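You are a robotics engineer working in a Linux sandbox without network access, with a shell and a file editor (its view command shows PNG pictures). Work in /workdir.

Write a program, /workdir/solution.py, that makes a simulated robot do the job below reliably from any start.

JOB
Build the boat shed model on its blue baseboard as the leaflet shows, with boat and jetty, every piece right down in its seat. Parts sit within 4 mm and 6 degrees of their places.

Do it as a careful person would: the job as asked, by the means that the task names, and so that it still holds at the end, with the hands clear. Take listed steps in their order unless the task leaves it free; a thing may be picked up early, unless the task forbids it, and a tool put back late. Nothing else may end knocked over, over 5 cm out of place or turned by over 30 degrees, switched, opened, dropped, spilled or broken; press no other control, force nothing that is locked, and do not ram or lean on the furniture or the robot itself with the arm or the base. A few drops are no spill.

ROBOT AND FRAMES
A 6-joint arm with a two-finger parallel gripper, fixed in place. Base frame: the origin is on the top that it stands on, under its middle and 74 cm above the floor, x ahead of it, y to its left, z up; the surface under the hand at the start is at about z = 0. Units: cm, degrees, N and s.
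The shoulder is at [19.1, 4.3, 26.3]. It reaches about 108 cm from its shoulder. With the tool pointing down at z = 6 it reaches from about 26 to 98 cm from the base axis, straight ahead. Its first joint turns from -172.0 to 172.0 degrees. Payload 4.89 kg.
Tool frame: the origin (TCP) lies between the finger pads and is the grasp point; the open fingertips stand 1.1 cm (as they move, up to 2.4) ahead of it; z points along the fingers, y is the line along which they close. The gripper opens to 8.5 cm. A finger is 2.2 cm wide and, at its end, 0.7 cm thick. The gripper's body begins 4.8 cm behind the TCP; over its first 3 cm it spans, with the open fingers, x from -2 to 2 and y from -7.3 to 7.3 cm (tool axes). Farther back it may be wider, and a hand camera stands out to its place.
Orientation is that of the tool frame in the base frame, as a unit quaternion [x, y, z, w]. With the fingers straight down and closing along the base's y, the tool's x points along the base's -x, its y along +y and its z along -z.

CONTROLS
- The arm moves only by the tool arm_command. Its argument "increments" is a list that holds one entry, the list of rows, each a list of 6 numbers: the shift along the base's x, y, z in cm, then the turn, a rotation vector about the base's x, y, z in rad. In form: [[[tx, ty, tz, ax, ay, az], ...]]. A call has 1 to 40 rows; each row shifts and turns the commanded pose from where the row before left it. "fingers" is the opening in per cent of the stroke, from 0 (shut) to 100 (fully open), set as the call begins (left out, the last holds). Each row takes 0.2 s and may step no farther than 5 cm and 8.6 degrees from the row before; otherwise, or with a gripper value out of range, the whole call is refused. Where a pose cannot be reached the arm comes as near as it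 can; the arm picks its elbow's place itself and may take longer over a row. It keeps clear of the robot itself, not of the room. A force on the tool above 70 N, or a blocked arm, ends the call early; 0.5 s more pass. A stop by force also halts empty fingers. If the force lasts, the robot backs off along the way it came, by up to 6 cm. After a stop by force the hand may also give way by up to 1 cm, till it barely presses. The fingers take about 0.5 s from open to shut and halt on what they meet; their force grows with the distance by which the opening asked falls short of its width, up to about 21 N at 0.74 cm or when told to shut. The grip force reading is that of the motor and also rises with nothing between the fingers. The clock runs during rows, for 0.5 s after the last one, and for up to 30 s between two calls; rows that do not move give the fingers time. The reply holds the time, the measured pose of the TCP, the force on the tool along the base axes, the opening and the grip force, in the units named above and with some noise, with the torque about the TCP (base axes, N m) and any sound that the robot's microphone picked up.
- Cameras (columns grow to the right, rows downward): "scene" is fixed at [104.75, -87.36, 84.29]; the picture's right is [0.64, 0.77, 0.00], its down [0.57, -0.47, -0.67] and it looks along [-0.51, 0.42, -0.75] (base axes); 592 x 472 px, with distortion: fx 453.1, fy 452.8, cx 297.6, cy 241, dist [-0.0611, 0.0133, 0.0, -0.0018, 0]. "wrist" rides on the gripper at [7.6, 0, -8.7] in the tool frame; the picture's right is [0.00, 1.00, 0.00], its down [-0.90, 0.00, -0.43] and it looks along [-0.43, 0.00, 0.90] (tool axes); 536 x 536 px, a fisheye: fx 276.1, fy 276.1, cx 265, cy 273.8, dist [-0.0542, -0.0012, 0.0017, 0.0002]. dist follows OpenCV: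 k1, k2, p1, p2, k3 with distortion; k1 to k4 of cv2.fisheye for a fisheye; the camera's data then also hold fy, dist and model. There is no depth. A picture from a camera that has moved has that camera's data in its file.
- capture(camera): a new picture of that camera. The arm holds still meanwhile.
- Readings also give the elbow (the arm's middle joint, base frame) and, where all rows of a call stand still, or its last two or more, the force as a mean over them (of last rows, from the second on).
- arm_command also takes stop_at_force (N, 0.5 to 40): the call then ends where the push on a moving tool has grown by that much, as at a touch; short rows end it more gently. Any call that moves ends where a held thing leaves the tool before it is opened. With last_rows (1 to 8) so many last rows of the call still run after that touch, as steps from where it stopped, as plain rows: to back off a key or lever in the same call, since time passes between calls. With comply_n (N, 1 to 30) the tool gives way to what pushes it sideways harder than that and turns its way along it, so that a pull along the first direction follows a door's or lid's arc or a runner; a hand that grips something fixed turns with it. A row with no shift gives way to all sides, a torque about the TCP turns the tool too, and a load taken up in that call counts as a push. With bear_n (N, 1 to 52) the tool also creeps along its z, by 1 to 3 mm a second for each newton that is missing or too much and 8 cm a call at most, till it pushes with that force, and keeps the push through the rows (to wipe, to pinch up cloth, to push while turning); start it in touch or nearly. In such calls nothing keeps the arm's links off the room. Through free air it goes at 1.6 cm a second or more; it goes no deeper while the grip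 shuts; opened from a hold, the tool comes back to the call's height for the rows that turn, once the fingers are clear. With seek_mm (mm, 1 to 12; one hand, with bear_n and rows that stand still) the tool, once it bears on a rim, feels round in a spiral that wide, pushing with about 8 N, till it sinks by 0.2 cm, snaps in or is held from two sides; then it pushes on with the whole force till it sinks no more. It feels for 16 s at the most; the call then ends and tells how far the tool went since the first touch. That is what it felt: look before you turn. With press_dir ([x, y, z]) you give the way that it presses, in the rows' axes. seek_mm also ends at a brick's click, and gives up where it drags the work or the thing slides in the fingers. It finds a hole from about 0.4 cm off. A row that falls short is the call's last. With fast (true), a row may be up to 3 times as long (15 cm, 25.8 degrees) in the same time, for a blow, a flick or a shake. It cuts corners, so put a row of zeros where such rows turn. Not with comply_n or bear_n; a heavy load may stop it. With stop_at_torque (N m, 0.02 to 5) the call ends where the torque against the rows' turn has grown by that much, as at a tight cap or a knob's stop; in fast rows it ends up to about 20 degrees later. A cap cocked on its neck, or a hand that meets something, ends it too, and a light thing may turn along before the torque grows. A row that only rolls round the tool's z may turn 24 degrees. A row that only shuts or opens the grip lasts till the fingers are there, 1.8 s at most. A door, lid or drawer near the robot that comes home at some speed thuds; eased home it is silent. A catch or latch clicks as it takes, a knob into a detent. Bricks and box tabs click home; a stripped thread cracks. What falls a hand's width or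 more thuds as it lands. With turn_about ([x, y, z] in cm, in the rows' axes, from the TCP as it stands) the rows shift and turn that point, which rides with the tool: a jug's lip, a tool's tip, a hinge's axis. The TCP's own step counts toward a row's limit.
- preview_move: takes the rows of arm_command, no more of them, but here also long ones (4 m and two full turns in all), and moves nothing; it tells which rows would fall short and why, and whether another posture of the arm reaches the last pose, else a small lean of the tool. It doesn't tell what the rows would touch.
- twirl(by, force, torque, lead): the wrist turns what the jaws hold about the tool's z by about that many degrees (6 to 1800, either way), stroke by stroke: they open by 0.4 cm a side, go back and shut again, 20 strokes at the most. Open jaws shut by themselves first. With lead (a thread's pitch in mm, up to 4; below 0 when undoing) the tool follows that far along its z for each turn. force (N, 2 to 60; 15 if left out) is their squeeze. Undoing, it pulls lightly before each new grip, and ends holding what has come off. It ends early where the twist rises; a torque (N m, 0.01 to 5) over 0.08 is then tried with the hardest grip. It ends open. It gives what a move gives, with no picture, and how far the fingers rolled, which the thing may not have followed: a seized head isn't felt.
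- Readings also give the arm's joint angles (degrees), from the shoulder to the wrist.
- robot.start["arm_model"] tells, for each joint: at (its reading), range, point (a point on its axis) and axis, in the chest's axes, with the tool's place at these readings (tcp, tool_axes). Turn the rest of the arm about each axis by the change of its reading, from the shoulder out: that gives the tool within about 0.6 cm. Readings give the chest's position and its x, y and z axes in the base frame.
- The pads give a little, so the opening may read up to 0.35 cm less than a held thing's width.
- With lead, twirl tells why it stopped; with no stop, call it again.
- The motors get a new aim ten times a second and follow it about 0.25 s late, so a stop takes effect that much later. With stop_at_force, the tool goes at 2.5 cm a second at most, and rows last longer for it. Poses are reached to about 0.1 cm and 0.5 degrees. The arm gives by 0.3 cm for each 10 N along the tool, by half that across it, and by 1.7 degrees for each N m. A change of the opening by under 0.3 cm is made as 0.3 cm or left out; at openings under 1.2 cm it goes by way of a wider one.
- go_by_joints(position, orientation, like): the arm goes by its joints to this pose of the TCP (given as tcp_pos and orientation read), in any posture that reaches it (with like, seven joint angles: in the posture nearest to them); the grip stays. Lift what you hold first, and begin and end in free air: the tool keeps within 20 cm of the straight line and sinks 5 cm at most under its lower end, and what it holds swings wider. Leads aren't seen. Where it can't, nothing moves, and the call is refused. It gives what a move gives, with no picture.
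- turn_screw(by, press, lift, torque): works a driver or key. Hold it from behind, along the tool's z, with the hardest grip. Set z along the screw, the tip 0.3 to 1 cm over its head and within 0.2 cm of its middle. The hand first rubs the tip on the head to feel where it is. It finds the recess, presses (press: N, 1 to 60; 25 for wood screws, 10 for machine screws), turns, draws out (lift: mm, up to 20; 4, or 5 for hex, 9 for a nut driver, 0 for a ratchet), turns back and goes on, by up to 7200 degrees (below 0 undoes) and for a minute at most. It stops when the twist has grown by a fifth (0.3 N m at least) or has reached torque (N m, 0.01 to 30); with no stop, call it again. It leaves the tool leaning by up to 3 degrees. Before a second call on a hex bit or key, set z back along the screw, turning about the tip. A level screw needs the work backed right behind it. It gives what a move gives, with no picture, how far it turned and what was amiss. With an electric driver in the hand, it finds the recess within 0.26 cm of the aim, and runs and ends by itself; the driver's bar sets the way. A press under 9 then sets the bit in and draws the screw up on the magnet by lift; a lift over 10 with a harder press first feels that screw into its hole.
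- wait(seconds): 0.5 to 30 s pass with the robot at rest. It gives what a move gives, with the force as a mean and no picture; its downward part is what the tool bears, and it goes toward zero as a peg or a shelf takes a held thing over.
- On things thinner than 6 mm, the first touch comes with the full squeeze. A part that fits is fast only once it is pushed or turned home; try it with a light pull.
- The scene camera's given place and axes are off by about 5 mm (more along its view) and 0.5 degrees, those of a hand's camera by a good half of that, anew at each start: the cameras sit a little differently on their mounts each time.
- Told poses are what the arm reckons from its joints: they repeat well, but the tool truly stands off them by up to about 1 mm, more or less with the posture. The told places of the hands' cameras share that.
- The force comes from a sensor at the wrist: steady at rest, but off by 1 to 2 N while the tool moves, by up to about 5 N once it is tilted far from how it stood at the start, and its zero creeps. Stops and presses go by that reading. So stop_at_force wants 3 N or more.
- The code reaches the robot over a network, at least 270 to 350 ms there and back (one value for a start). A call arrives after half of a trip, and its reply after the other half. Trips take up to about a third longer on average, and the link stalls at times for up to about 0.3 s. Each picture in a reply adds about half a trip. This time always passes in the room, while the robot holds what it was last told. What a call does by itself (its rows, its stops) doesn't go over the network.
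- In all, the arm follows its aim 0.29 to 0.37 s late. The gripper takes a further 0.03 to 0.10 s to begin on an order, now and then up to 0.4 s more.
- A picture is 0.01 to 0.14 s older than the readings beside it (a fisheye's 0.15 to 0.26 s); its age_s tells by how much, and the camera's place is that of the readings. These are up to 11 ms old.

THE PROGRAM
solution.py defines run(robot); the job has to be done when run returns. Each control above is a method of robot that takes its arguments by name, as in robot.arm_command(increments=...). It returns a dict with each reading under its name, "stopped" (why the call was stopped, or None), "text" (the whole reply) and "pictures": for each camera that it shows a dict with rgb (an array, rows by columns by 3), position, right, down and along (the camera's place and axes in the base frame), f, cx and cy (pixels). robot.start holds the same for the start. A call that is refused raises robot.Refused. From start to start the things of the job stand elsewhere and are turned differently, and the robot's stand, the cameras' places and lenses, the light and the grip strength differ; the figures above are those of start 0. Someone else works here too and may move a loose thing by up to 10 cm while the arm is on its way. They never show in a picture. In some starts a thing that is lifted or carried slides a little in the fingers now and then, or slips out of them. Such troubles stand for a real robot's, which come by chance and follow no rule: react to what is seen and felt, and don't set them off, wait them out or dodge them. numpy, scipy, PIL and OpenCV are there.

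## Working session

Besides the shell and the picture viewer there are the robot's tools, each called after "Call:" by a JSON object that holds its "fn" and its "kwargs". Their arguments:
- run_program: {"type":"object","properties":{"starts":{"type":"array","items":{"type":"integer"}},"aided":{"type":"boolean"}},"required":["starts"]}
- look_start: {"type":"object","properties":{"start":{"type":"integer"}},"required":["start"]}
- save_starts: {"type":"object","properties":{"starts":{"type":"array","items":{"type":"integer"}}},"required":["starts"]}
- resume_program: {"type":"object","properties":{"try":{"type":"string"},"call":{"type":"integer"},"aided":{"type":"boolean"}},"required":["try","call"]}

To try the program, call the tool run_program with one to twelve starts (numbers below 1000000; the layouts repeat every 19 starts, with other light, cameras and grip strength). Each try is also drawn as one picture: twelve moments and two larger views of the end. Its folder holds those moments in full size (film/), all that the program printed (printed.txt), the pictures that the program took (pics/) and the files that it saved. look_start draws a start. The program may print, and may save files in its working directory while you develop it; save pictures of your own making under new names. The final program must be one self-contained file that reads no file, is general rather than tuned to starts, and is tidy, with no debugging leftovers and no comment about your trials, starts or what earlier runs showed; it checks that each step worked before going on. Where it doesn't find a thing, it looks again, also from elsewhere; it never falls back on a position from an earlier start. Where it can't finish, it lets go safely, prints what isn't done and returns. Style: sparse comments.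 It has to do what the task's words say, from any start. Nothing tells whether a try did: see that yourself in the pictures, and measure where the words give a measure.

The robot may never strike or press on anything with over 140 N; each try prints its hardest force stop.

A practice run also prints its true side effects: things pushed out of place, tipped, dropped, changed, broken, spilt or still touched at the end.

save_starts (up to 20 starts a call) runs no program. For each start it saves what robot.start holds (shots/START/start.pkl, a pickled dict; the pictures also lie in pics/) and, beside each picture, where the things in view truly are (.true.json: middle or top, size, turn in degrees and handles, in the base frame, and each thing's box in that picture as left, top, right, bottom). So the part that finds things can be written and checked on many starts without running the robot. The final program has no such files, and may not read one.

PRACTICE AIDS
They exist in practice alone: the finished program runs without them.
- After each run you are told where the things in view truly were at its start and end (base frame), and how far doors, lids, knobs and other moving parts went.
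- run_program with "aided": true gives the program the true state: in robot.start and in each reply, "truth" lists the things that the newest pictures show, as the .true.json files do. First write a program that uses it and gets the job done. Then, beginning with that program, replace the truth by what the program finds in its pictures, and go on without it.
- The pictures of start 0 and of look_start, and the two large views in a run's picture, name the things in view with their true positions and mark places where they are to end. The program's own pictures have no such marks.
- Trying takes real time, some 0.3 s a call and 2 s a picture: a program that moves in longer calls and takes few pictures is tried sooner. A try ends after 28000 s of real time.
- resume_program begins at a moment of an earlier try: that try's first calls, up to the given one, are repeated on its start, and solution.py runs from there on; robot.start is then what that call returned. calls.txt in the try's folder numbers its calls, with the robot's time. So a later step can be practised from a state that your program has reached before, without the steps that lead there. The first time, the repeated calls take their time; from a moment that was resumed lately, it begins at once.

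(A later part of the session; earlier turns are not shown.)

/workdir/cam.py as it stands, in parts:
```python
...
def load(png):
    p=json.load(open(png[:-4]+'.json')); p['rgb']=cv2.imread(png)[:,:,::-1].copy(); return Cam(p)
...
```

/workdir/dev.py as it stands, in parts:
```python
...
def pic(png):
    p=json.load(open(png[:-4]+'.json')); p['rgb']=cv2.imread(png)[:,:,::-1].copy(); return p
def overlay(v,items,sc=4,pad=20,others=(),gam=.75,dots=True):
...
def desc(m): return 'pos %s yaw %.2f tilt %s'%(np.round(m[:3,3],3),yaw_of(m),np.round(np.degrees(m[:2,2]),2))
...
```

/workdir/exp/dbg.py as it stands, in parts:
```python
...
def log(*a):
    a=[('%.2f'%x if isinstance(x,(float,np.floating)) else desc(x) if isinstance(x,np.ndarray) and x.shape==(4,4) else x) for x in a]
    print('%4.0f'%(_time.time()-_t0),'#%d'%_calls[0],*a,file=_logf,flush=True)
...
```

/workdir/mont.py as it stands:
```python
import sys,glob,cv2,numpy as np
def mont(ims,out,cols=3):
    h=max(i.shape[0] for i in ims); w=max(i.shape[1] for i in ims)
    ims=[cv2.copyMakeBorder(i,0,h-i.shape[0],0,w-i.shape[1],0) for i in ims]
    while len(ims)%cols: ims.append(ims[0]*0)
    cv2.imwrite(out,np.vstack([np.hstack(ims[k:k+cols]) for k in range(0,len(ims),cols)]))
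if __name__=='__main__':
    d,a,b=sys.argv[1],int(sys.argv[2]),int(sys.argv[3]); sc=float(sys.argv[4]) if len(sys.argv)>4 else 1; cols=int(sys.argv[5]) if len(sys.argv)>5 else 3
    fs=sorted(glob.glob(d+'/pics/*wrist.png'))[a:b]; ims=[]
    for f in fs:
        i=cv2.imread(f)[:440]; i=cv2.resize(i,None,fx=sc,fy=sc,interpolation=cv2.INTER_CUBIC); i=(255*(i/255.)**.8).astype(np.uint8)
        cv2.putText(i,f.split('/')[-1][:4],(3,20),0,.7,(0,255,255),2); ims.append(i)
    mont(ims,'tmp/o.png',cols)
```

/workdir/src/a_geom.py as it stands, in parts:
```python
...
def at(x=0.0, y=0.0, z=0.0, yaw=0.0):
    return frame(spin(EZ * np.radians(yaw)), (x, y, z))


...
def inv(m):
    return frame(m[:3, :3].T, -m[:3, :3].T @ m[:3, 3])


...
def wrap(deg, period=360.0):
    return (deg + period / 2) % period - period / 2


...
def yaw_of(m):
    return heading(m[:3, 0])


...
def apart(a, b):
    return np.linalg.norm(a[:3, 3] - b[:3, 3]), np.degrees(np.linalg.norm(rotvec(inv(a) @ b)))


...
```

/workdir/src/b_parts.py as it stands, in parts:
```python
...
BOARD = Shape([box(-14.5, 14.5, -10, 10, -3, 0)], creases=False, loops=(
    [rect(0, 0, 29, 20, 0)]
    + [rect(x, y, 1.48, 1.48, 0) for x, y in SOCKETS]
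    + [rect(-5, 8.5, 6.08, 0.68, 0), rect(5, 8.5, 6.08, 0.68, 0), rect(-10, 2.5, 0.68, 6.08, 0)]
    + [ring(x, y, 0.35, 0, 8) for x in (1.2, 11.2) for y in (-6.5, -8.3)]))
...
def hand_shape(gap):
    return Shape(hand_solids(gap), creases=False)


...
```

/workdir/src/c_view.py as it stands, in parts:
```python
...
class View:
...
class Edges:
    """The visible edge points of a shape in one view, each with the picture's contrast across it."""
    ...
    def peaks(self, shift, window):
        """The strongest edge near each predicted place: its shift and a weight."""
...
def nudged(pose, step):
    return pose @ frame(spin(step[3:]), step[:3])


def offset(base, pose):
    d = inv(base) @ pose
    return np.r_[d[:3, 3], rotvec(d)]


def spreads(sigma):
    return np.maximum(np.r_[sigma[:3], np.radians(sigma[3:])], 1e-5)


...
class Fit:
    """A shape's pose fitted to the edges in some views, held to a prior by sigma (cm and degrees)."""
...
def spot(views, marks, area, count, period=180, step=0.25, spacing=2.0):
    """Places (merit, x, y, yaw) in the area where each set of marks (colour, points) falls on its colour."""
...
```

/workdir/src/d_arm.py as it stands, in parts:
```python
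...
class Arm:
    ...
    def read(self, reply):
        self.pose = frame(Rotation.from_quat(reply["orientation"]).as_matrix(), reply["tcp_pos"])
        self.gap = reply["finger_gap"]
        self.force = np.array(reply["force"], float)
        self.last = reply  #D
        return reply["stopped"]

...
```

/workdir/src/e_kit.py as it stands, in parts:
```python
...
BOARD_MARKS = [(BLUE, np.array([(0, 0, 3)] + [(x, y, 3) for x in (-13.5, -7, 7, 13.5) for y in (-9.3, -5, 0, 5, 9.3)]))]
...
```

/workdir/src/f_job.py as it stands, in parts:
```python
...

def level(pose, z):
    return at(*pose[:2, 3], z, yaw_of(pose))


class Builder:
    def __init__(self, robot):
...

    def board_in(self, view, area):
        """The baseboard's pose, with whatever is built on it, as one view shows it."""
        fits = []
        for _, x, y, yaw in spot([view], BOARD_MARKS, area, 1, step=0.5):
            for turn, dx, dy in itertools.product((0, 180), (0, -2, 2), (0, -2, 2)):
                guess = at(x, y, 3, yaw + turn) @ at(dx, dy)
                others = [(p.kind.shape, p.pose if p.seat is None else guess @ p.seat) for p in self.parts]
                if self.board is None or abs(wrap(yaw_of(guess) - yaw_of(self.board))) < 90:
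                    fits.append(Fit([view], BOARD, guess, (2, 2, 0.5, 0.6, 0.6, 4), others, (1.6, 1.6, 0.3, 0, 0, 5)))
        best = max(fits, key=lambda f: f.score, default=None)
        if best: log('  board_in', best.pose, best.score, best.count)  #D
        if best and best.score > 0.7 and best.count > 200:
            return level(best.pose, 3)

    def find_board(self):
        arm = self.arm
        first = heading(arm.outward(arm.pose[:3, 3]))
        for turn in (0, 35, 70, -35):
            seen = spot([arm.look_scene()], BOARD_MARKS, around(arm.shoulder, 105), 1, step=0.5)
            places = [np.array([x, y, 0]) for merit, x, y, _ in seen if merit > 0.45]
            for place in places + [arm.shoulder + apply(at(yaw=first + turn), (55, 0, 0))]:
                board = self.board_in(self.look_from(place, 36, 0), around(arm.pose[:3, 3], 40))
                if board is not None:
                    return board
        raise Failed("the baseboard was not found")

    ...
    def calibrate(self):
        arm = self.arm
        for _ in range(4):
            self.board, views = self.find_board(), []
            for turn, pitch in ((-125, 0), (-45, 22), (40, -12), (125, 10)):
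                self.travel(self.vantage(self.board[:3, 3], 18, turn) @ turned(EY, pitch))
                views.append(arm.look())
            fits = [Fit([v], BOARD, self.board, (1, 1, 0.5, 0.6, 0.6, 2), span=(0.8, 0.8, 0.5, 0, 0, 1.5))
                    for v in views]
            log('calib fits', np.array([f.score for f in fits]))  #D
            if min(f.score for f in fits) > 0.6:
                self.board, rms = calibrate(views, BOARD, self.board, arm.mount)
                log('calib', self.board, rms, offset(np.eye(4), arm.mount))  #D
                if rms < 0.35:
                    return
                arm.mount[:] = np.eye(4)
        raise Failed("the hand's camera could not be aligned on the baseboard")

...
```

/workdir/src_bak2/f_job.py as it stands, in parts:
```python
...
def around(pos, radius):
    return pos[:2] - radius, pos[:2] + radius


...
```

```bash
cd /workdir; cat src/c_view.py; cat t60.py; cat dev.py
```

```text
# ---------------------------------------------------------------- cameras and edge fitting

def match(tint, colour):
    misses = [((np.maximum(np.maximum(lo - tint, tint - hi), 0) / np.float32([0.03, 0.03, 0.12])) ** 2).sum(-1)
              for lo, hi in np.float32(colour).reshape(-1, 3, 2).swapaxes(1, 2)]
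    return np.exp(-0.5 * np.min(misses, 0))


class View:
    def __init__(self, pic, mount=None, blockers=()):
        u, _, vt = np.linalg.svd(np.array([pic["right"], pic["down"], pic["along"]], float).T)
        self.told = frame(u @ vt, pic["position"])
        self.mount = np.eye(4) if mount is None else mount
        self.focal = np.array([pic["f"], pic.get("fy", pic["f"])])
        self.centre = np.array([pic["cx"], pic["cy"]])
        self.dist = np.array(pic.get("dist", np.zeros(5)), float)
        self.fisheye = pic.get("model") == "fisheye"
        self.img = np.asarray(pic["rgb"], np.float32)
        self.size = np.array(self.img.shape[1::-1])
        self.blockers = list(blockers)

    @property
    def pose(self):
        return self.told @ self.mount

    def project(self, pts):
        q = apply(inv(self.pose), pts)
        k = self.dist
        if self.fisheye:
            r = np.hypot(q[..., 0], q[..., 1]) + 1e-9
            t = np.minimum(np.arctan2(r, q[..., 2]), 1.5)
            t2 = t * t
            xy = q[..., :2] * (t * (1 + t2 * (k[0] + t2 * (k[1] + t2 * (k[2] + t2 * k[3])))) / r)[..., None]
        else:
            a, b = (np.clip(q[..., i] / np.maximum(q[..., 2], 1e-3), -1.2, 1.2) for i in (0, 1))
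            r2 = a * a + b * b
            g = 1 + r2 * (k[0] + r2 * (k[1] + r2 * k[4]))
            xy = np.stack([a * g + 2 * k[2] * a * b + k[3] * (r2 + 2 * a * a),
                           b * g + k[2] * (r2 + 2 * b * b) + 2 * k[3] * a * b], -1)
        return xy * self.focal + self.centre

    def shows(self, uv, margin=6):
        ok = ((uv > margin) & (uv < self.size - 1 - margin)).all(-1)
        if self.fisheye:
            ok &= np.linalg.norm(uv - self.centre, axis=-1) < self.size[0] / 2 - 8 - margin
        return ok

    @staticmethod
    def sample(uv, img):
        uv = uv.astype(np.float32)
        return cv2.remap(img, uv[..., 0], uv[..., 1], cv2.INTER_LINEAR, borderMode=cv2.BORDER_REPLICATE)

    def light(self):
        """The picture in linear light, where blur leaves an edge in its place."""
        return (self.img / 255) ** 2.2

    def tint(self):
        """Log red/green, log blue/green and log brightness, each relative to the green table top."""
        log = np.log(cv2.GaussianBlur(self.img, (0, 0), 0.6) + 4)
        tint = np.dstack([log[..., 0] - log[..., 1], log[..., 2] - log[..., 1], log[..., 1]])
        green = (tint[..., 0] + tint[..., 1] < -0.22) & (tint[..., 0] < 0) & (tint[..., 1] < -0.04) & (tint[..., 2] > 3.7)
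        return tint - (np.median(tint[green], 0) if green.sum() > 500 else np.float32([-0.12, -0.19, 4.7]))

    def clear(self):
        """1 where the picture shows the room, 0 on the hand and outside the lens."""
        uv = np.stack(np.meshgrid(*map(np.arange, self.size)), -1)
        clear = self.shows(uv, 1).astype(np.uint8)
        for shape, pose in self.blockers:
            for solid in shape.solids:
                rim = np.vstack([np.linspace(a, b, 5) for a, b in itertools.combinations(solid, 2)])
                cv2.fillConvexPoly(clear, cv2.convexHull(self.project(apply(pose, rim)).astype(np.int32)), 0)
        return cv2.erode(clear, np.ones((7, 7), np.uint8)).astype(np.float32)

    def share(self, colour, pts, others):
        """How many of the points are in sight, and how many of these show the colour."""
        uv = self.project(pts)[None]
        seen = (self.shows(uv) & (self.sample(uv, self.clear) > 0.9))[0] & ~self.hidden(pts, others, 0.05)
        return seen.sum(), match(self.sample(uv, self.tint)[0], colour)[seen].sum()

    def hidden(self, pts, bodies, grow):
        eye, out = self.pose[:3, 3], np.zeros(len(pts), bool)
        rays = unit(pts - eye)
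        for shape, pose in bodies:
            middle = apply(pose, shape.middle) - eye
            near = middle @ middle - (rays @ middle) ** 2 < (np.linalg.norm(shape.size) / 2 + 0.3) ** 2
            if near.any():
                back = inv(pose)
                out[near] |= shape.hides(apply(back, pts[near]), apply(back, eye), grow)
        return out

    def without(self, bodies):
        """The same view with these bodies blanked out."""
        other = copy.copy(self)
        other.blockers = self.blockers + bodies
        other.__dict__.pop("clear", None)
        return other


class Edges:
    """The visible edge points of a shape in one view, each with the picture's contrast across it."""
    STEP = 0.5

    def __init__(self, view, shape, pose, others=(), reach=4.0):
        self.view = view
        eye = apply(inv(pose), view.pose[:3, 3])
        side = unit(np.cross(shape.tan, shape.pts - eye))
        local = shape.pts + side * shape.radius[:, None]
        keep = view.shows(view.project(apply(pose, local)))
        ray = unit(local - eye)
        keep &= np.abs((ray * shape.tan).sum(1)) < 0.985
        keep &= np.abs((ray * shape.face).sum(1)) >= 0.12 * np.linalg.norm(shape.face, axis=1)
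        keep[keep] = ~shape.hides(local[keep], eye, -0.004)
        keep[keep] = ~view.hidden(apply(pose, local[keep]), view.blockers, 0.12)
        keep[keep] = ~view.hidden(apply(pose, local[keep]), others, -0.01)
        self.local, edge = local[keep], shape.edge[keep]
        self.count = len(self.local)
        if not self.count:
            return
        pts = apply(pose, self.local)
        # The points of one edge share their error, far ones blur together and low ones merge with their shadow.
        self.vote = np.where(pts[:, 2] < 0.5, 0.15, 1) / (1 + np.bincount(edge)[edge] / 5)
        self.vote /= 1 + (np.linalg.norm(self.local - eye, axis=1) / 42) ** 6
        self.uv = view.project(pts)
        tan = unit(view.project(pts + 0.01 * shape.tan[keep] @ pose[:3, :3].T) - self.uv)
        self.normal = tan[:, ::-1] * (1, -1)
        self.half = int(reach / self.STEP) + 6
        across = np.arange(-self.half, self.half + 1)[None, :, None] * self.STEP * self.normal[:, None]
        strip = sum(view.sample((self.uv + s * tan)[:, None] + across, view.light) for s in (-1.2, 0, 1.2)) / 3
        slope = ndimage.gaussian_filter1d(strip, 1.3, axis=1, order=1) / self.STEP
        grey = slope.mean(2, keepdims=True)
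        self.contrast = np.sqrt(grey[..., 0] ** 2 + 1.5 * ((slope - grey) ** 2).sum(2))
        light = ndimage.gaussian_filter1d(strip.mean(2), 3, axis=1) + 0.004
        self.merit = self.contrast * 116 / light ** 0.545
        if shape.colour is not None:
            own = match(view.sample(self.uv[:, None] + across, view.tint), shape.colour)
            self.merit *= 0.3 + 0.7 * ndimage.gaussian_filter1d(ndimage.maximum_filter1d(own, 11, axis=1), 1, axis=1)
        self.strength = np.tanh(self.merit / (255 * (light ** 0.455).mean(1, keepdims=True) + 30) * 22)

    def rows(self, pose):
        """Points in the base frame, their shift across the edge in pixels, and its gradient."""
        pts = apply(pose, self.local)
        uv = self.view.project(pts)
        grad = np.stack([((self.view.project(pts + 0.01 * e) - uv) * self.normal).sum(1) for e in np.eye(3)], 1)
        return pts, ((uv - self.uv) * self.normal).sum(1), grad * 100

    def peaks(self, shift, window):
        """The strongest edge near each predicted place: its shift and a weight."""
        c = self.contrast
        offsets = np.arange(-self.half, self.half + 1) * self.STEP
        is_peak = np.zeros(c.shape, bool)
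        is_peak[:, 1:-1] = (c[:, 1:-1] > c[:, :-2]) & (c[:, 1:-1] >= c[:, 2:])
        off = (offsets - shift[:, None]) / window
        merit = np.where(is_peak & (np.abs(off) < 1), self.merit * (1 - 0.7 * off ** 2), 0)
        k = np.clip(merit.argmax(1), 1, c.shape[1] - 2)
        i = np.arange(len(k))
        a, b, d = c[i, k - 1], c[i, k], c[i, k + 1]
        fine = np.clip(0.5 * (a - d) / np.minimum(a - 2 * b + d, -1e-6), -0.5, 0.5)
        weight = np.where(merit[i, k] > 0, np.clip(self.strength[i, k] * 1.5 - 0.3, 0, 1), 0)
        return offsets[k] + fine * self.STEP, weight


def twist_rows(pts, grad, pose):
    return np.c_[grad @ pose[:3, :3], np.cross(pts - pose[:3, 3], grad) @ pose[:3, :3]]


def nudged(pose, step):
    return pose @ frame(spin(step[3:]), step[:3])


def offset(base, pose):
    d = inv(base) @ pose
    return np.r_[d[:3, 3], rotvec(d)]


def spreads(sigma):
    return np.maximum(np.r_[sigma[:3], np.radians(sigma[3:])], 1e-5)


def robust(err, scale):
    return np.clip(1 - (err / scale) ** 2, 0, 1) ** 2


def search(views, shape, pose, span, others=()):
    """Best match of the edges among poses within the span (cm and degrees, in the shape's axes)."""
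    span = spreads(span)
    arm = np.linalg.norm(shape.pts, axis=1).max()
    near = min(np.linalg.norm(v.pose[:3, 3] - pose[:3, 3]) / v.focal[0] for v in views)
    reach = min(45.0, (np.linalg.norm(span[:3]) + arm * np.linalg.norm(span[3:])) / near + 2)
    sets = [e for e in (Edges(v, shape, pose, others, reach) for v in views) if e.count]
    if not sets:
        return pose
    jac = np.vstack([twist_rows(*e.rows(pose)[::2], pose) for e in sets]) / Edges.STEP
    strength = np.vstack([e.strength for e in sets])
    votes = np.cumsum(np.concatenate([e.vote for e in sets]))
    pick = np.searchsorted(votes, np.linspace(0, votes[-1], min(2 * len(jac), 400)))
    jac, strength, half = jac[pick], strength[pick], sets[0].half
    strength = strength - 0.5 * ndimage.uniform_filter1d(strength, 17, axis=1)
    rng = np.random.default_rng(0)
    steps = np.vstack([np.zeros(6), rng.uniform(-1, 1, (3000, 6)) * span])
    for blur in (2.5, 1.5, 0.8, 0.5):
        smooth = ndimage.gaussian_filter1d(strength, blur, axis=1)
        k = np.clip(np.rint(steps @ jac.T).astype(int) + half, 0, 2 * half)
        merit = smooth[np.arange(len(jac)), k].mean(1) - 0.004 * ((steps / span) ** 2).sum(1)
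        best = steps[np.argsort(-merit)[:30]]
        jitter = np.minimum(span / 3, blur / np.sqrt((jac ** 2).mean(0) + 1e-9))
        steps = np.vstack([best, np.repeat(best, 30, 0) + rng.normal(size=(900, 6)) * jitter])
    return nudged(pose, best[0])


class Fit:
    """A shape's pose fitted to the edges in some views, held to a prior by sigma (cm and degrees)."""

    def __init__(self, views, shape, pose, sigma, others=(), span=None, pivot=None):
        local = np.eye(4) if pivot is None else inv(pivot) @ pose
        shape, pose = shape.moved(local), pose @ inv(local)
        prior, stiff = pose, 1 / spreads(sigma) ** 2
        if span is not None:
            pose = search(views, shape, pose, span, others)
        self.count, self.score, self.evidence, self.support = 0, 0.0, 0.0, np.zeros(6)
        for windows in ((2.5, 2.0, 1.5), (1.5, 1.2, 1.2)):
            sets = [e for e in (Edges(v, shape, pose, others) for v in views) if e.count]
            for window in windows if sets else ():
                jac, err, weight = [], [], []
                for e in sets:
                    pts, shift, grad = e.rows(pose)
                    found, w = e.peaks(shift, window)
                    jac.append(twist_rows(pts, grad, pose))
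                    err.append(found - shift)
                    weight.append(w)
                jac, err, weight = np.vstack(jac), np.concatenate(err), np.concatenate(weight)
                vote, step = np.concatenate([e.vote for e in sets]), np.zeros(6)
                for _ in range(3):
                    w = vote * weight * robust(err - jac @ step, window) / 0.4 ** 2
                    info = jac.T @ (jac * w[:, None]) + np.diag(stiff)
                    step = np.linalg.solve(info, jac.T @ (w * err) - stiff * offset(prior, pose))
                pose = nudged(pose, step)
                agree = np.minimum(2 * weight, 1) * (np.abs(err - jac @ step) < 0.8)
                self.count, self.score, self.evidence = len(err), agree @ vote / vote.sum(), (agree - 0.55) @ vote
                self.support = (agree * vote) @ jac ** 2 / (vote @ jac ** 2 + 1e-9)
        self.pose = pose @ local


def calibrate(views, shape, pose, mount):
    """Fits the hand camera's mount and a level shape's pose together. The mount is changed in place."""
    stiff = 1 / np.r_[spreads((9, 9, 0.3, 0.1, 0.1, 9)), spreads((0.5, 0.5, 0.8, 0.7, 0.7, 0.7))] ** 2
    first = pose
    for turn in range(4):
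        sets = []
        for v in views:
            own = pose if turn else Fit([v], shape, pose, (1, 1, 0.5, 0.6, 0.6, 2), span=(0.8, 0.8, 0.5, 0, 0, 1.5)).pose
            e = Edges(v, shape, own)
            if e.count:
                sets.append((e, *e.peaks(np.zeros(e.count), 1.5)))
        for k in range(4):
            jac, err, weight = [], [], []
            for e, found, w in sets:
                pts, shift, grad = e.rows(pose)
                jac.append(np.c_[twist_rows(pts, grad, pose), -twist_rows(pts, grad, e.view.pose)])
                err.append(found - shift)
                weight.append(w)
            jac, err, weight = np.vstack(jac), np.concatenate(err), np.concatenate(weight)
            w = weight * (robust(err, 1.5) if turn or k > 1 else 1) / 0.6 ** 2
            pull = np.r_[offset(first, pose), offset(np.eye(4), mount)]
            step = np.linalg.solve(jac.T @ (jac * w[:, None]) + np.diag(stiff), jac.T @ (w * err) - stiff * pull)
            pose = nudged(pose, step[:6])
            mount[:] = nudged(mount, step[6:])
    return pose, float(np.sqrt((w * err ** 2).sum() / w.sum()))


def around(pos, radius):
    return pos[:2] - radius, pos[:2] + radius


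def grid_over(area, step):
    return np.stack(np.meshgrid(*(np.arange(lo, hi, step) for lo, hi in zip(*area))), -1)


def colour_maps(views, colour, grid, levels):
    """For each height and each place of the grid: how well the views agree that the colour is there."""
    layers = [np.dstack([match(v.tint, colour) * v.clear, v.clear]) for v in views]
    maps = []
    for z in levels:
        pts = np.dstack([grid, np.full(grid.shape[:2], z)])
        total = 0
        for view, layer in zip(views, layers):
            uv = view.project(pts)
            weight = view.shows(uv, 1) * (30 / np.linalg.norm(pts - view.pose[:3, 3], axis=2)) ** 2
            total = total + view.sample(uv, layer) * weight[..., None]
        maps.append(((total[..., 0] + 0.002) / (total[..., 1] + 0.008)) ** 2)
    return np.float32(maps)


def spot(views, marks, area, count, period=180, step=0.25, spacing=2.0):
    """Places (merit, x, y, yaw) in the area where each set of marks (colour, points) falls on its colour."""
    grid = grid_over(area, step)
    radius = max(np.linalg.norm(pts[:, :2], axis=1).max() for _, pts in marks)
    pad, sets = int(radius / step) + 2, []
    for colour, pts in marks:
        levels, level_of = np.unique(pts[:, 2].round(1), return_inverse=True)
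        maps = np.pad(colour_maps(views, colour, grid, levels), ((0, 0), (pad, pad), (pad, pad)))
        sets.append((pts, level_of, maps))
    own, level_of, maps = sets[0]
    near = ndimage.maximum_filter(maps[level_of[0]], int(2 * np.linalg.norm(own[0, :2]) / step) + 7)
    rows, cols = np.nonzero(near[pad:-pad, pad:-pad] > 0.15)
    if not len(rows):
        return []
    flat = (rows + pad) * maps.shape[2] + cols + pad
    best, best_yaw = np.zeros(len(flat)), np.zeros(len(flat))
    for yaw in np.arange(0, period, np.degrees(1.5 * step / radius) if radius > 1 else period):
        merit = 1
        for pts, level_of, maps in sets:
            cells = np.rint(apply(at(yaw=yaw), pts)[:, :2] / step).astype(int)
            hops = (level_of * maps.shape[1] + cells[:, 1]) * maps.shape[2] + cells[:, 0]
            merit = merit * sum(maps.ravel()[flat + hop] for hop in hops) / len(hops)
        best_yaw[merit > best] = yaw
        best = np.maximum(best, merit)
    xy, found = grid[rows, cols], []
    while len(found) < count and best.max() > 0.15:
        top = best.max()
        tied = np.flatnonzero((best > top - 0.02) & (np.linalg.norm(xy - xy[best.argmax()], axis=1) < spacing))
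        k = tied[np.linalg.norm(xy[tied] - xy[tied].mean(0), axis=1).argmin()]
        found.append((float(top), *xy[k], best_yaw[k]))
        local = apply(inv(at(*xy[k], 0, best_yaw[k])), np.c_[xy, np.zeros(len(xy))])
        best[(np.abs(local[:, :2]) < np.abs(own[:, :2]).max(0) + spacing / 2).all(1)] = 0
        best[tied] = 0
    return found


def tumble(views, colour, pts, stances, area, top, step):
    """Poses at any slant that put the points into a patch of the colour. Half the search starts from the stances."""
    grid = grid_over(area, step)
    volume = np.pad(colour_maps(views, colour, grid, np.arange(0, top, step)).T, 1)
    origin, rng = np.r_[area[0], 0] - step, np.random.default_rng(0)
    seeds = np.argwhere(volume > 0.35) * step + origin
    if not len(seeds):
        return
    middle, n = pts.mean(0), 20000
    pts = pts - middle
    rots = np.vstack([Rotation.random(n, rng).as_matrix(),
                      spin(np.outer(rng.uniform(0, 2 * np.pi, n), EZ)) @ rng.choice(stances, n)])
    places = rng.choice(seeds, 2 * n) - np.einsum("nij,nj->ni", rots, rng.choice(pts, 2 * n))

    def merit(rots, places, blur):
        cells = np.rint((pts @ rots.swapaxes(-1, -2) + places[..., None, :] - origin) / step).astype(int)
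        flat = np.ravel_multi_index(tuple(np.moveaxis(cells, -1, 0)), volume.shape, "clip")
        return blurred[blur].ravel()[flat].mean(-1)

    blurred = {blur: ndimage.gaussian_filter(volume, blur / step) for blur in (0.6, 0.3, 0.15)}
    best = np.argsort(-merit(rots, places, 0.6))[:200]
    rots, places, each = rots[best], places[best], np.arange(200)
    levers = np.linalg.norm(np.cross(pts[:, None], np.eye(3)), axis=2).max(0)
    for blur in np.repeat(list(blurred), 6):
        steps = rng.normal(size=(200, 40, 6)) * blur * rng.uniform(0, 2, (200, 40, 6)) ** 2
        steps[:, 0] = 0
        new_rots = rots[:, None] @ spin((steps[..., 3:] / levers).reshape(-1, 3)).reshape(200, 40, 3, 3)
        new_places = places[:, None] + steps[..., :3] @ rots.swapaxes(1, 2)
        merits = merit(new_rots, new_places, blur)
        best = merits.argmax(1)
        rots, places, merits = new_rots[each, best], new_places[each, best], merits[each, best]
    clouds = []
    for k in np.argsort(-merits):
        cloud = pts @ rots[k].T + places[k]
        if merits[k] > 0.15 and all(cdist(cloud, other).min(1).max() > 1.6 for other in clouds):
            clouds.append(cloud)
            yield frame(rots[k], places[k] - rots[k] @ middle)
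from st import *
d='runs/'+sys.argv[1]
V=call_views(d)
ims=[]
for c in map(int,sys.argv[2:]):
    v=V[c]
    im=v.img[:440,:,::-1]; im=(255*(im/255)**.75).astype(np.uint8); im=cv2.resize(im,None,fx=1.15,fy=1.15,interpolation=cv2.INTER_CUBIC)
    cv2.putText(im,str(c),(3,20),0,.7,(0,255,255),2); ims.append(im)
mont(ims,'tmp/o.png',3)
import json,glob,pickle,sys,os
src="".join(open(f).read() for f in sorted(glob.glob("/workdir/src/*.py")))
log=lambda *a: print(*[("%.2f"%x if isinstance(x,(float,np.floating)) else desc(x) if isinstance(x,np.ndarray) and x.shape==(4,4) else x) for x in a])
exec(compile(src,'core','exec'))
np.set_printoptions(precision=3,suppress=True,linewidth=160)
from mont import mont
def pic(png):
    p=json.load(open(png[:-4]+'.json')); p['rgb']=cv2.imread(png)[:,:,::-1].copy(); return p
def overlay(v,items,sc=4,pad=20,others=(),gam=.75,dots=True):
    es=[Edges(v,s,p,others) for s,p in items]; es=[e for e in es if e.count]
    uv=np.vstack([e.uv for e in es]); lo=np.maximum(uv.min(0)-pad,0).astype(int); hi=np.minimum(uv.max(0)+pad,v.size).astype(int)
    im=v.img[lo[1]:hi[1],lo[0]:hi[0],::-1]; im=(255*(im/255)**gam).astype(np.uint8)
    if sc>20: sc=sc/max(im.shape[:2])
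    im=cv2.resize(im,None,fx=sc,fy=sc,interpolation=cv2.INTER_CUBIC)
    for e in es if dots else ():
        f,w=e.peaks(np.zeros(e.count),1.5)
        for u,ff,ww in zip(e.uv,f,w):
            q=((u-lo+.5)*sc-.5)*16
            cv2.circle(im,(int(q[0]),int(q[1])),20,(0,255,0) if (ww>.2 and abs(ff)<.8) else (255,0,255),-1,cv2.LINE_AA,4)
    return im
def desc(m): return 'pos %s yaw %.2f tilt %s'%(np.round(m[:3,3],3),yaw_of(m),np.round(np.degrees(m[:2,2]),2))
def gridded(v,F,xr,yr,res,step=1,gam=.75):
    xs=np.arange(xr[0],xr[1],res); ys=np.arange(yr[1],yr[0],-res)
    P=apply(F,np.stack(np.broadcast_arrays(xs[None,:],ys[:,None],0.),-1)); uv=v.project(P).astype(np.float32)
    im=cv2.remap(v.img,uv[...,0],uv[...,1],cv2.INTER_CUBIC).clip(0,255)[:,:,::-1]; im=(255*(im/255.)**gam).astype(np.uint8).copy()
    for x in np.arange(np.ceil(xr[0]),xr[1],step):
        for y in np.arange(np.ceil(yr[0]),yr[1],step):
            cv2.circle(im,(int(round((x-xr[0])/res)),int(round((yr[1]-y)/res))),1,(0,0,255) if (x%5 or y%5) else (0,255,255),-1)
        cv2.putText(im,'%g'%x,(int((x-xr[0])/res)-8,12),0,.4,(255,255,255),1)
    for y in np.arange(np.ceil(yr[0]),yr[1],step): cv2.putText(im,'%g'%y,(2,int((yr[1]-y)/res)+4),0,.4,(255,255,255),1)
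    return im
XZ=frame(np.array([[1,0,0],[0,0,-1],[0,1,0.]]))
num=lambda f:(int(os.path.basename(f).split('_')[0]),f)
def load_views(d,recal=True):
    log,mount,board=pickle.load(open(d+'/log.pkl','rb'))[:3]
    fs=sorted(glob.glob(d+'/pics/*wrist.png'),key=num)[1:]
    vs=[]
    for f,(p,g,*more) in zip(fs,log):
        v=View(pic(f),mount,[(hand_shape(round(g,1)),p)]); v.tool=p; v.more=more; v.name=num(f)[0]; vs.append(v)
    if recal and len(log[0])>3 and os.path.exists(d+"/log.txt"):
        mount[:]=np.eye(4); calibrate(vs[1:5],BOARD,log[1][3],mount)
    return vs,board
def call_views(d):
    vs,board=load_views(d)
    calls=[int(l.split()[0]) for l in open(d+'/calls.txt') if 'capture' in l]
    allp=sorted(glob.glob(d+'/pics/*.png'),key=num)[2:]
    m={num(f)[0]:c for c,f in zip(calls,allp) if f.endswith('wrist.png')}
    return {m[v.name]:v for v in vs}
```

```bash
cd /workdir; cat > t67.py <<'E'
from dev import *
d='runs/029_start104'
vs=[View(pic(d+'/pics/%03d_wrist.png'%k)) for k in (5,9,13,17,21)]
B=at(34.61,-48.93,3,143.1)
ims=[]
for v in vs[1:]:
    f=Fit([v],BOARD,B,(1, 1, 0.5, 0.6, 0.6, 2), span=(0.8, 0.8, 0.5, 0, 0, 1.5))
    print(desc(f.pose),f.score,f.count)
    ims.append(overlay(v,[(BOARD,f.pose)],600))
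mont(ims,'tmp/o.png',2)
for k in (0,1,2,3):
    f=Fit([vs[1+k]],BOARD,B,(1.5, 1.5, 0.8, 0.6, 0.6, 2), span=(1.6, 1.6, 0.8, 0, 0, 2.5)); print(desc(f.pose),f.score,f.count)
E
python3 t67.py; grep -h 'calib ' runs/0*/log.txt | grep -v fits | awk '{print $(NF-5),$(NF-4),$(NF-3),$(NF-2),$(NF-1),$NF}' | sort -u | tail -60 | pr -2 -t -w 150
```

```text
pos [ 34.401 -49.105   3.474] yaw 143.13 tilt [0.05 0.23] 0.302907353048409 612
pos [ 35.154 -49.267   3.723] yaw 143.05 tilt [-0.2   0.07] 0.8944044884742026 612
pos [ 34.127 -49.25    3.303] yaw 143.19 tilt [ 0.1  -0.22] 1.0 599
pos [ 34.377 -50.22    3.593] yaw 143.11 tilt [ 0.38 -0.13] 0.9893486660785142 612
pos [ 35.584 -49.976   3.489] yaw 143.14 tilt [0.06 0.24] 0.9964428218624871 612
pos [ 35.154 -49.267   3.723] yaw 143.05 tilt [-0.2   0.07] 0.8942933799767142 612
pos [ 34.127 -49.249   3.304] yaw 143.19 tilt [ 0.1  -0.22] 0.9999999999999998 599
pos [ 34.377 -50.22    3.593] yaw 143.11 tilt [ 0.38 -0.13] 0.9898041193702647 612
-0. 0.05 0. 0. 0. ]							   0.07 -0.51 0. 0. 0. ]
-0.04 -0.13 -0. 0. 0. ]							   0.08 -0.05 0. 0. 0. ]
-0.05 0.34 -0. 0.01 -0. ]						   0.09 0.18 -0. 0. -0. ]
-0.06 -0.14 0. -0. -0. ]						   0.09 0.34 0. 0. 0. ]
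-0.07 -0.12 0. -0. -0. ]						   0.09 0.38 0. 0. 0. ]
-0.08 -0.13 0. -0. -0. ]						   0.1 -0.78 -0. -0. 0. ]
-0.09 -0.04 0. 0. -0. ]							   0.1 0.15 -0. 0. 0. ]
-0.09 -0.24 -0. 0. 0. ]							   0.11 0.2 0. 0. -0. ]
-0.11 -0.24 -0. -0. -0. ]						   0.12 0.27 -0. 0. -0. ]
-0.11 0.32 -0. 0. 0. ]							   0.13 0.34 -0. 0. -0. ]
-0.13 -0.01 -0. -0. 0. ]						   0.13 0.47 -0. -0. -0. ]
-0.13 -0.08 -0. -0. 0. ]						   0.17 0.07 0.43 0. 0. -0.01]
-0.17 -0.02 -0. 0. -0. ]						   0.17 0.44 -0.06 0. -0. 0.01]
-0.17 -0.18 -0.01 -0. 0. ]						   0.19 0.23 0. 0. 0. ]
-0.17 -0.4 -0. 0. -0. ]							   0.21 0.17 0. 0.01 -0. ]
-0.17 0.83 -0. 0. 0. ]							   0.21 0.47 0. 0. 0. ]
-0.21 -0.13 -0. 0. -0. ]						   0.24 0.19 0.01 0. -0. ]
-0.22 0.07 0. -0. 0. ]							   0.24 0.26 0. 0. -0. ]
-0.3 -0.74 -0. 0. -0. ]							   0.24 0.91 0. -0. 0. ]
-0.36 -0.32 0. -0. 0. ]							   0.25 0.12 -0. -0. -0. ]
0.01 -0.07 -0. -0. 0. ]							   0.25 0.38 0. 0. 0. ]
0.03 -0.01 0. 0. -0. ]							   0.26 0.09 0.26 -0. 0. 0.01]
0.03 0.55 -0. 0. -0. ]							   0.27 -0.01 -0. -0. -0. ]
0.04 -0.16 -0. -0. 0. ]							   0.28 -0.14 0.01 0. 0. ]
0.04 0.17 0. -0. -0. ]							   0.28 0.04 -0. 0. -0. ]
0.05 0.05 0. -0. -0. ]							   0.3 -0.63 0. -0.01 0. ]
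0.05 0.47 0. -0. -0. ]							   0.37 -0.33 0.05 -0. 0. 0.01]
0.06 0.03 -0. -0. 0. ]							   0.46 0.1 -0. 0. 0. ]
0.06 0.3 -0. 0. -0. ]							   [-0.11 -0.07 -0.26 -0. 0. 0.01]
0.06 0.33 -0. 0. 0. ]							   [-0.14 0.27 -0.23 0. 0. -0.01]
```

View /workdir/tmp/o.png

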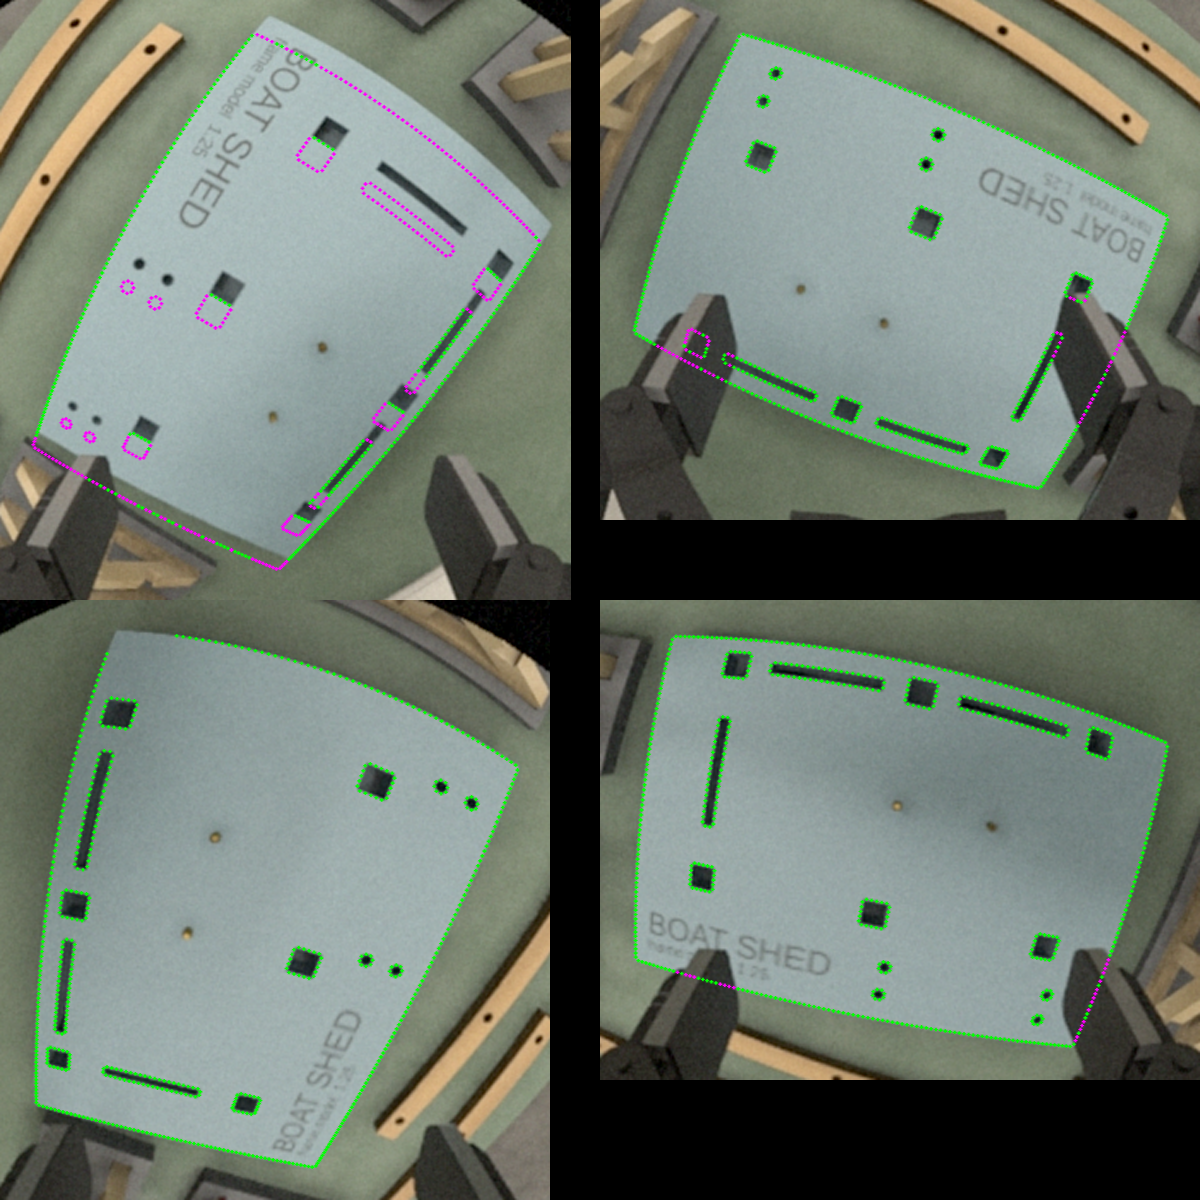

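```bash
cd /workdir; python3 - <<'E'
import re
p='src/f_job.py'; s=open(p).read()
old=s[s.index("    def board_in(self, view, area):"):s.index("    def find_board(self):")]
new='''    def board_near(self, view, pose):
        """The best fit of the baseboard, with whatever is built on it, within some 3 cm of a pose."""
        fits = []
        for dx, dy in itertools.product((0, -2, 2), repeat=2):
            guess = pose @ at(dx, dy)
            others = [(p.kind.shape, p.pose if p.seat is None else guess @ p.seat) for p in self.parts]
            fits.append(Fit([view], BOARD, guess, (2, 2, 1, 0.6, 0.6, 4), others, (1.5, 1.5, 1.2, 0, 0, 4)))
        return max(fits, key=lambda f: f.evidence)

    def board_in(self, view, area):
        fits = [self.board_near(view, at(x, y, 3, yaw + turn))
                for _, x, y, yaw in spot([view], BOARD_MARKS, area, 1, step=0.5) for turn in (0, 180)
                if self.board is None or abs(wrap(yaw + turn - yaw_of(self.board))) < 90]
        best = max(fits, key=lambda f: f.score, default=None)
        if best: log('  board_in', best.pose, best.score, best.count)  #D
        if best and best.score > 0.7 and best.count > 200:
            return level(best.pose, 3)

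'''
s=s.replace(old,new)
old=s[s.index("            fits = [Fit([v], BOARD, self.board, (1, 1, 0.5, 0.6, 0.6, 2), span"):s.index("            log('calib fits'")]
s=s.replace(old,"            fits = [self.board_near(view, self.board) for view in views]\n")
s=s.replace("calibrate(views, BOARD, self.board, arm.mount)","calibrate(views, [f.pose for f in fits], BOARD, arm.mount)")
open(p,'w').write(s)
p='src/c_view.py'; s=open(p).read()
old=s[s.index("def calibrate(views, shape, pose, mount):"):s.index("        for k in range(4):\n            jac, err, weight = [], [], []\n            for e, found, w in sets:")]
new='''def calibrate(views, poses, shape, mount):
    """Fits the hand camera's mount, in place, and a level shape's pose to the poses that the single views give it."""
    stiff = 1 / np.r_[spreads((9, 9, 0.3, 0.1, 0.1, 9)), spreads((0.5, 0.5, 0.8, 0.7, 0.7, 0.7))] ** 2
    pose = first = level(poses[0], 3)
    for turn in range(4):
        edges = [Edges(view, shape, pose if turn else own) for view, own in zip(views, poses)]
        sets = [(e, *e.peaks(np.zeros(e.count), 1.5)) for e in edges if e.count]
'''
s=s.replace(old,new)
open(p,'w').write(s)
E
sed -n 1,110p src/a_geom.py
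```

```text
import collections
import contextlib
import copy
import functools
import itertools

import cv2
import numpy as np
from scipy import ndimage
from scipy.spatial import ConvexHull, cKDTree
from scipy.spatial.distance import cdist
from scipy.spatial.transform import Rotation

EX, EY, EZ = np.eye(3)


# ---------------------------------------------------------------- frames

def frame(rot=None, pos=(0, 0, 0)):
    m = np.eye(4)
    if rot is not None:
        m[:3, :3] = rot
    m[:3, 3] = pos
    return m


def spin(vec):
    return Rotation.from_rotvec(vec).as_matrix()


def rotvec(rot):
    return Rotation.from_matrix(rot[:3, :3]).as_rotvec()


def at(x=0.0, y=0.0, z=0.0, yaw=0.0):
    return frame(spin(EZ * np.radians(yaw)), (x, y, z))


def turned(axis, deg):
    return frame(spin(axis * np.radians(deg)))


def swing(a, b):
    """The shortest turn from one direction to another."""
    axis = np.cross(a, b)
    return frame(spin(unit(axis + 1e-9 * EX) * np.arctan2(np.linalg.norm(axis), a @ b)))


def about(point, turn):
    return at(*point) @ turn @ inv(at(*point))


def inv(m):
    return frame(m[:3, :3].T, -m[:3, :3].T @ m[:3, 3])


def apply(m, pts):
    return np.asarray(pts, float) @ m[:3, :3].T + m[:3, 3]


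def unit(v):
    return v / (np.linalg.norm(v, axis=-1, keepdims=True) + 1e-12)


def wrap(deg, period=360.0):
    return (deg + period / 2) % period - period / 2


def heading(v):
    return np.degrees(np.arctan2(v[1], v[0]))


def yaw_of(m):
    return heading(m[:3, 0])


def tilt_of(m):
    return np.degrees(np.arccos(np.clip(m[2, 2], -1, 1)))


def shifted(m, d):
    return frame(m[:3, :3], m[:3, 3] + d)


def raised(m, z):
    return shifted(m, EZ * (z - m[2, 3]))


def apart(a, b):
    return np.linalg.norm(a[:3, 3] - b[:3, 3]), np.degrees(np.linalg.norm(rotvec(inv(a) @ b)))


# ---------------------------------------------------------------- shapes

def box(x0, x1, y0, y1, z0, z1):
    return np.array(list(itertools.product((x0, x1), (y0, y1), (z0, z1))), float)


def slab(outline, axis, lo, hi):
    return np.array([np.insert(np.array(p, float), axis, h) for p in outline for h in (lo, hi)])


def rect(x, y, dx, dy, z):
    return [(x + a * dx / 2, y + b * dy / 2, z) for a, b in ((-1, -1), (1, -1), (1, 1), (-1, 1))]


def ring(x, y, r, z, n=12):
    r = r / np.cos(np.pi / n)
    return [(x + r * np.cos(a), y + r * np.sin(a), z) for a in np.arange(n) * 2 * np.pi / n]
```

```bash
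cd /workdir; python3 - <<'E'
p='src/f_job.py'; s=open(p).read()
blk='''def level(pose, z):
    return at(*pose[:2, 3], z, yaw_of(pose))


'''
s=s.replace(blk,''); open(p,'w').write(s)
p='src/a_geom.py'; s=open(p).read()
s=s.replace("def apart(a, b):",blk+"def apart(a, b):"); open(p,'w').write(s)
p='dev.py'; s=open(p).read()
s=s.replace("mount[:]=np.eye(4); calibrate(vs[1:5],BOARD,log[1][3],mount)","mount[:]=np.eye(4); calibrate(vs[1:5],[near_board(v,log[1][3]).pose for v in vs[1:5]],BOARD,mount)")
s=s.replace("def load_views","class _B: parts=[]; board=None; board_near=Builder.board_near\nnear_board=_B().board_near\ndef load_views")
open(p,'w').write(s)
E
cat > t68.py <<'E'
import dev
from dev import *
import time
dev.log=lambda *a:None
rng=np.random.default_rng(int(sys.argv[1]))
for d in sorted(glob.glob('runs/029*')+glob.glob('runs/024*'))[int(sys.argv[1])::2]:
    log_,mount,board=pickle.load(open(d+'/log.pkl','rb'))[:3]
    fs=sorted(glob.glob(d+'/pics/*wrist.png'),key=num)[1:6]
    def views(m): return [View(pic(f),m,[(hand_shape(round(g,1)),p)]) for f,(p,g,*_) in zip(fs,log_)]
    m0=np.eye(4); vs=views(m0)
    t0=time.process_time()
    B0,rms=calibrate(vs[1:],[near_board(v,log_[1][3]).pose for v in vs[1:]],BOARD,m0)
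    out=[]
    for k in range(3):
        err=nudged(np.eye(4),rng.normal(size=6)*np.r_[.5,.5,.8,np.radians([.5,.5,.5])])
        m=np.eye(4); vs=views(m)
        for v in vs: v.told=v.told@m0@inv(err)
        b=Builder.board_in(dev._B(),vs[0],around(log_[0][0][:3,3],40))
        if b is None: out.append('NOBOARD %s'%offset(np.eye(4),err)); continue
        fits=[near_board(v,b) for v in vs[1:]]
        B,r=calibrate(vs[1:],[f.pose for f in fits],BOARD,m)
        out.append('%.2f/%.2f/%.3f/%.3f'%(min(f.score for f in fits),r,apart(B,B0)[0],apart(m,err)[0]))
    print(d,'rms %.2f'%rms,offset(np.eye(4),m0)[:3],'vs run %.3f'%apart(m0,mount)[0],out,'%.0fs'%(time.process_time()-t0),flush=True)
E
export OMP_NUM_THREADS=1; (python3 t68.py 0 > tmp/a0.txt 2>&1 &  python3 t68.py 1 > tmp/a1.txt 2>&1; wait); cat tmp/a0.txt tmp/a1.txt
```

```text
runs/024_start78 rms 0.12 [0.174 0.049 0.466] vs run 0.000 ['1.00/0.12/0.000/0.000', '0.95/0.12/0.000/0.001', '0.92/0.12/0.000/0.001'] 11s
runs/024_start80 rms 0.12 [-0.039  0.299 -0.633] vs run 0.000 ['0.99/0.12/0.000/0.001', '0.96/0.12/0.000/0.001', '0.98/0.12/0.000/0.001'] 10s
runs/024_start83 rms 0.15 [-0.068  0.24   0.185] vs run 0.000 ['0.99/0.15/0.000/0.000', '0.97/0.15/0.000/0.000', '0.94/0.15/0.000/0.001'] 10s
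runs/024_start86 rms 0.11 [-0.132 -0.112  0.322] vs run 0.000 ['0.97/0.11/0.000/0.001', '1.00/0.11/0.000/0.001', '0.92/0.11/0.000/0.001'] 10s
runs/024_start89 rms 0.11 [0.135 0.056 0.334] vs run 0.000 ['1.00/0.11/0.000/0.001', '0.93/0.11/0.000/0.001', '0.95/0.11/0.000/0.001'] 10s
runs/024_start92 rms 0.17 [ 0.103 -0.086 -0.037] vs run 0.000 ['0.96/0.17/0.000/0.000', '0.96/0.17/0.000/0.001', '1.00/0.17/0.000/0.001'] 10s
runs/029_start100 rms 0.12 [-0.066  0.058  0.3  ] vs run 0.000 ['0.95/0.12/0.000/0.001', '1.00/0.12/0.000/0.000', '0.98/0.12/0.000/0.000'] 10s
runs/029_start102 rms 0.13 [-0.135 -0.002 -0.176] vs run 0.000 ['0.97/0.13/0.000/0.000', '0.97/0.13/0.000/0.001', '0.97/0.13/0.000/0.001'] 10s
runs/029_start104 rms 0.13 [-0.074  0.454  0.768] vs run 0.895 ['0.97/0.13/0.000/0.001', '1.00/0.13/0.000/0.000', '0.98/0.13/0.000/0.001'] 10s
runs/029_start94 rms 0.14 [-0.11  -0.074 -0.263] vs run 0.000 ['1.00/0.14/0.000/0.000', '0.94/0.14/0.000/0.001', '0.97/0.14/0.000/0.002'] 10s
runs/029_start96 rms 0.12 [-0.012 -0.357 -0.316] vs run 0.000 ['1.00/0.12/0.000/0.000', '0.98/0.12/0.000/0.001', '0.98/0.12/0.000/0.002'] 10s
runs/029_start98 rms 0.12 [-0.285 -0.037 -0.132] vs run 0.000 ['0.98/0.12/0.000/0.001', '0.99/0.12/0.000/0.001', '0.95/0.12/0.000/0.001'] 10s
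runs/024_start79 rms 0.13 [0.35  0.056 0.03 ] vs run 0.000 ['0.96/0.13/0.000/0.001', '0.98/0.13/0.000/0.001', '0.99/0.13/0.000/0.001'] 11s
runs/024_start81 rms 0.13 [ 0.226 -0.052  0.341] vs run 0.000 ['1.00/0.13/0.000/0.001', '0.96/0.13/0.000/0.002', '0.95/0.13/0.000/0.001'] 10s
runs/024_start85 rms 0.20 [ 0.37  -0.333  0.05 ] vs run 0.000 ['1.00/0.20/0.000/0.000', '1.00/0.20/0.000/0.000', '0.95/0.20/0.000/0.001'] 10s
runs/024_start87 rms 0.15 [ 0.391 -0.126 -0.013] vs run 0.000 ['0.99/0.15/0.000/0.001', '0.97/0.15/0.000/0.000', '0.96/0.15/0.000/0.001'] 11s
runs/024_start91 rms 0.12 [-0.133  0.135  0.344] vs run 0.000 ['0.99/0.12/0.000/0.001', '1.00/0.12/0.000/0.001', '0.96/0.12/0.000/0.000'] 10s
runs/024_start94 rms 0.15 [-0.122 -0.086 -0.242] vs run 0.000 ['0.96/0.15/0.000/0.001', '0.97/0.15/0.000/0.001', '1.00/0.15/0.000/0.001'] 10s
runs/029_start101 rms 0.17 [-0.029  0.242  0.909] vs run 0.000 ['0.93/0.17/0.000/0.001', '1.00/0.17/0.000/0.000', '0.92/0.17/0.000/0.000'] 11s
runs/029_start103 rms 0.15 [ 0.166  0.435 -0.06 ] vs run 0.000 ['0.94/0.15/0.000/0.001', '0.99/0.15/0.000/0.001', '0.99/0.15/0.000/0.000'] 10s
runs/029_start78 rms 0.12 [0.17  0.066 0.434] vs run 0.000 ['0.99/0.12/0.000/0.000', '0.98/0.12/0.000/0.001', '0.95/0.12/0.000/0.001'] 10s
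runs/029_start95 rms 0.14 [-0.023  0.281  0.04 ] vs run 0.000 ['1.00/0.14/0.000/0.001', '1.00/0.14/0.000/0.000', '0.94/0.14/0.000/0.001'] 10s
runs/029_start97 rms 0.12 [0.043 0.211 0.175] vs run 0.000 ['0.97/0.12/0.000/0.001', '0.96/0.12/0.000/0.000', '0.96/0.12/0.000/0.002'] 10s
runs/029_start99 rms 0.12 [ 0.136 -0.172 -0.398] vs run 0.000 ['1.00/0.12/0.000/0.001', '0.98/0.12/0.000/0.001', '1.00/0.12/0.000/0.000'] 9s
```

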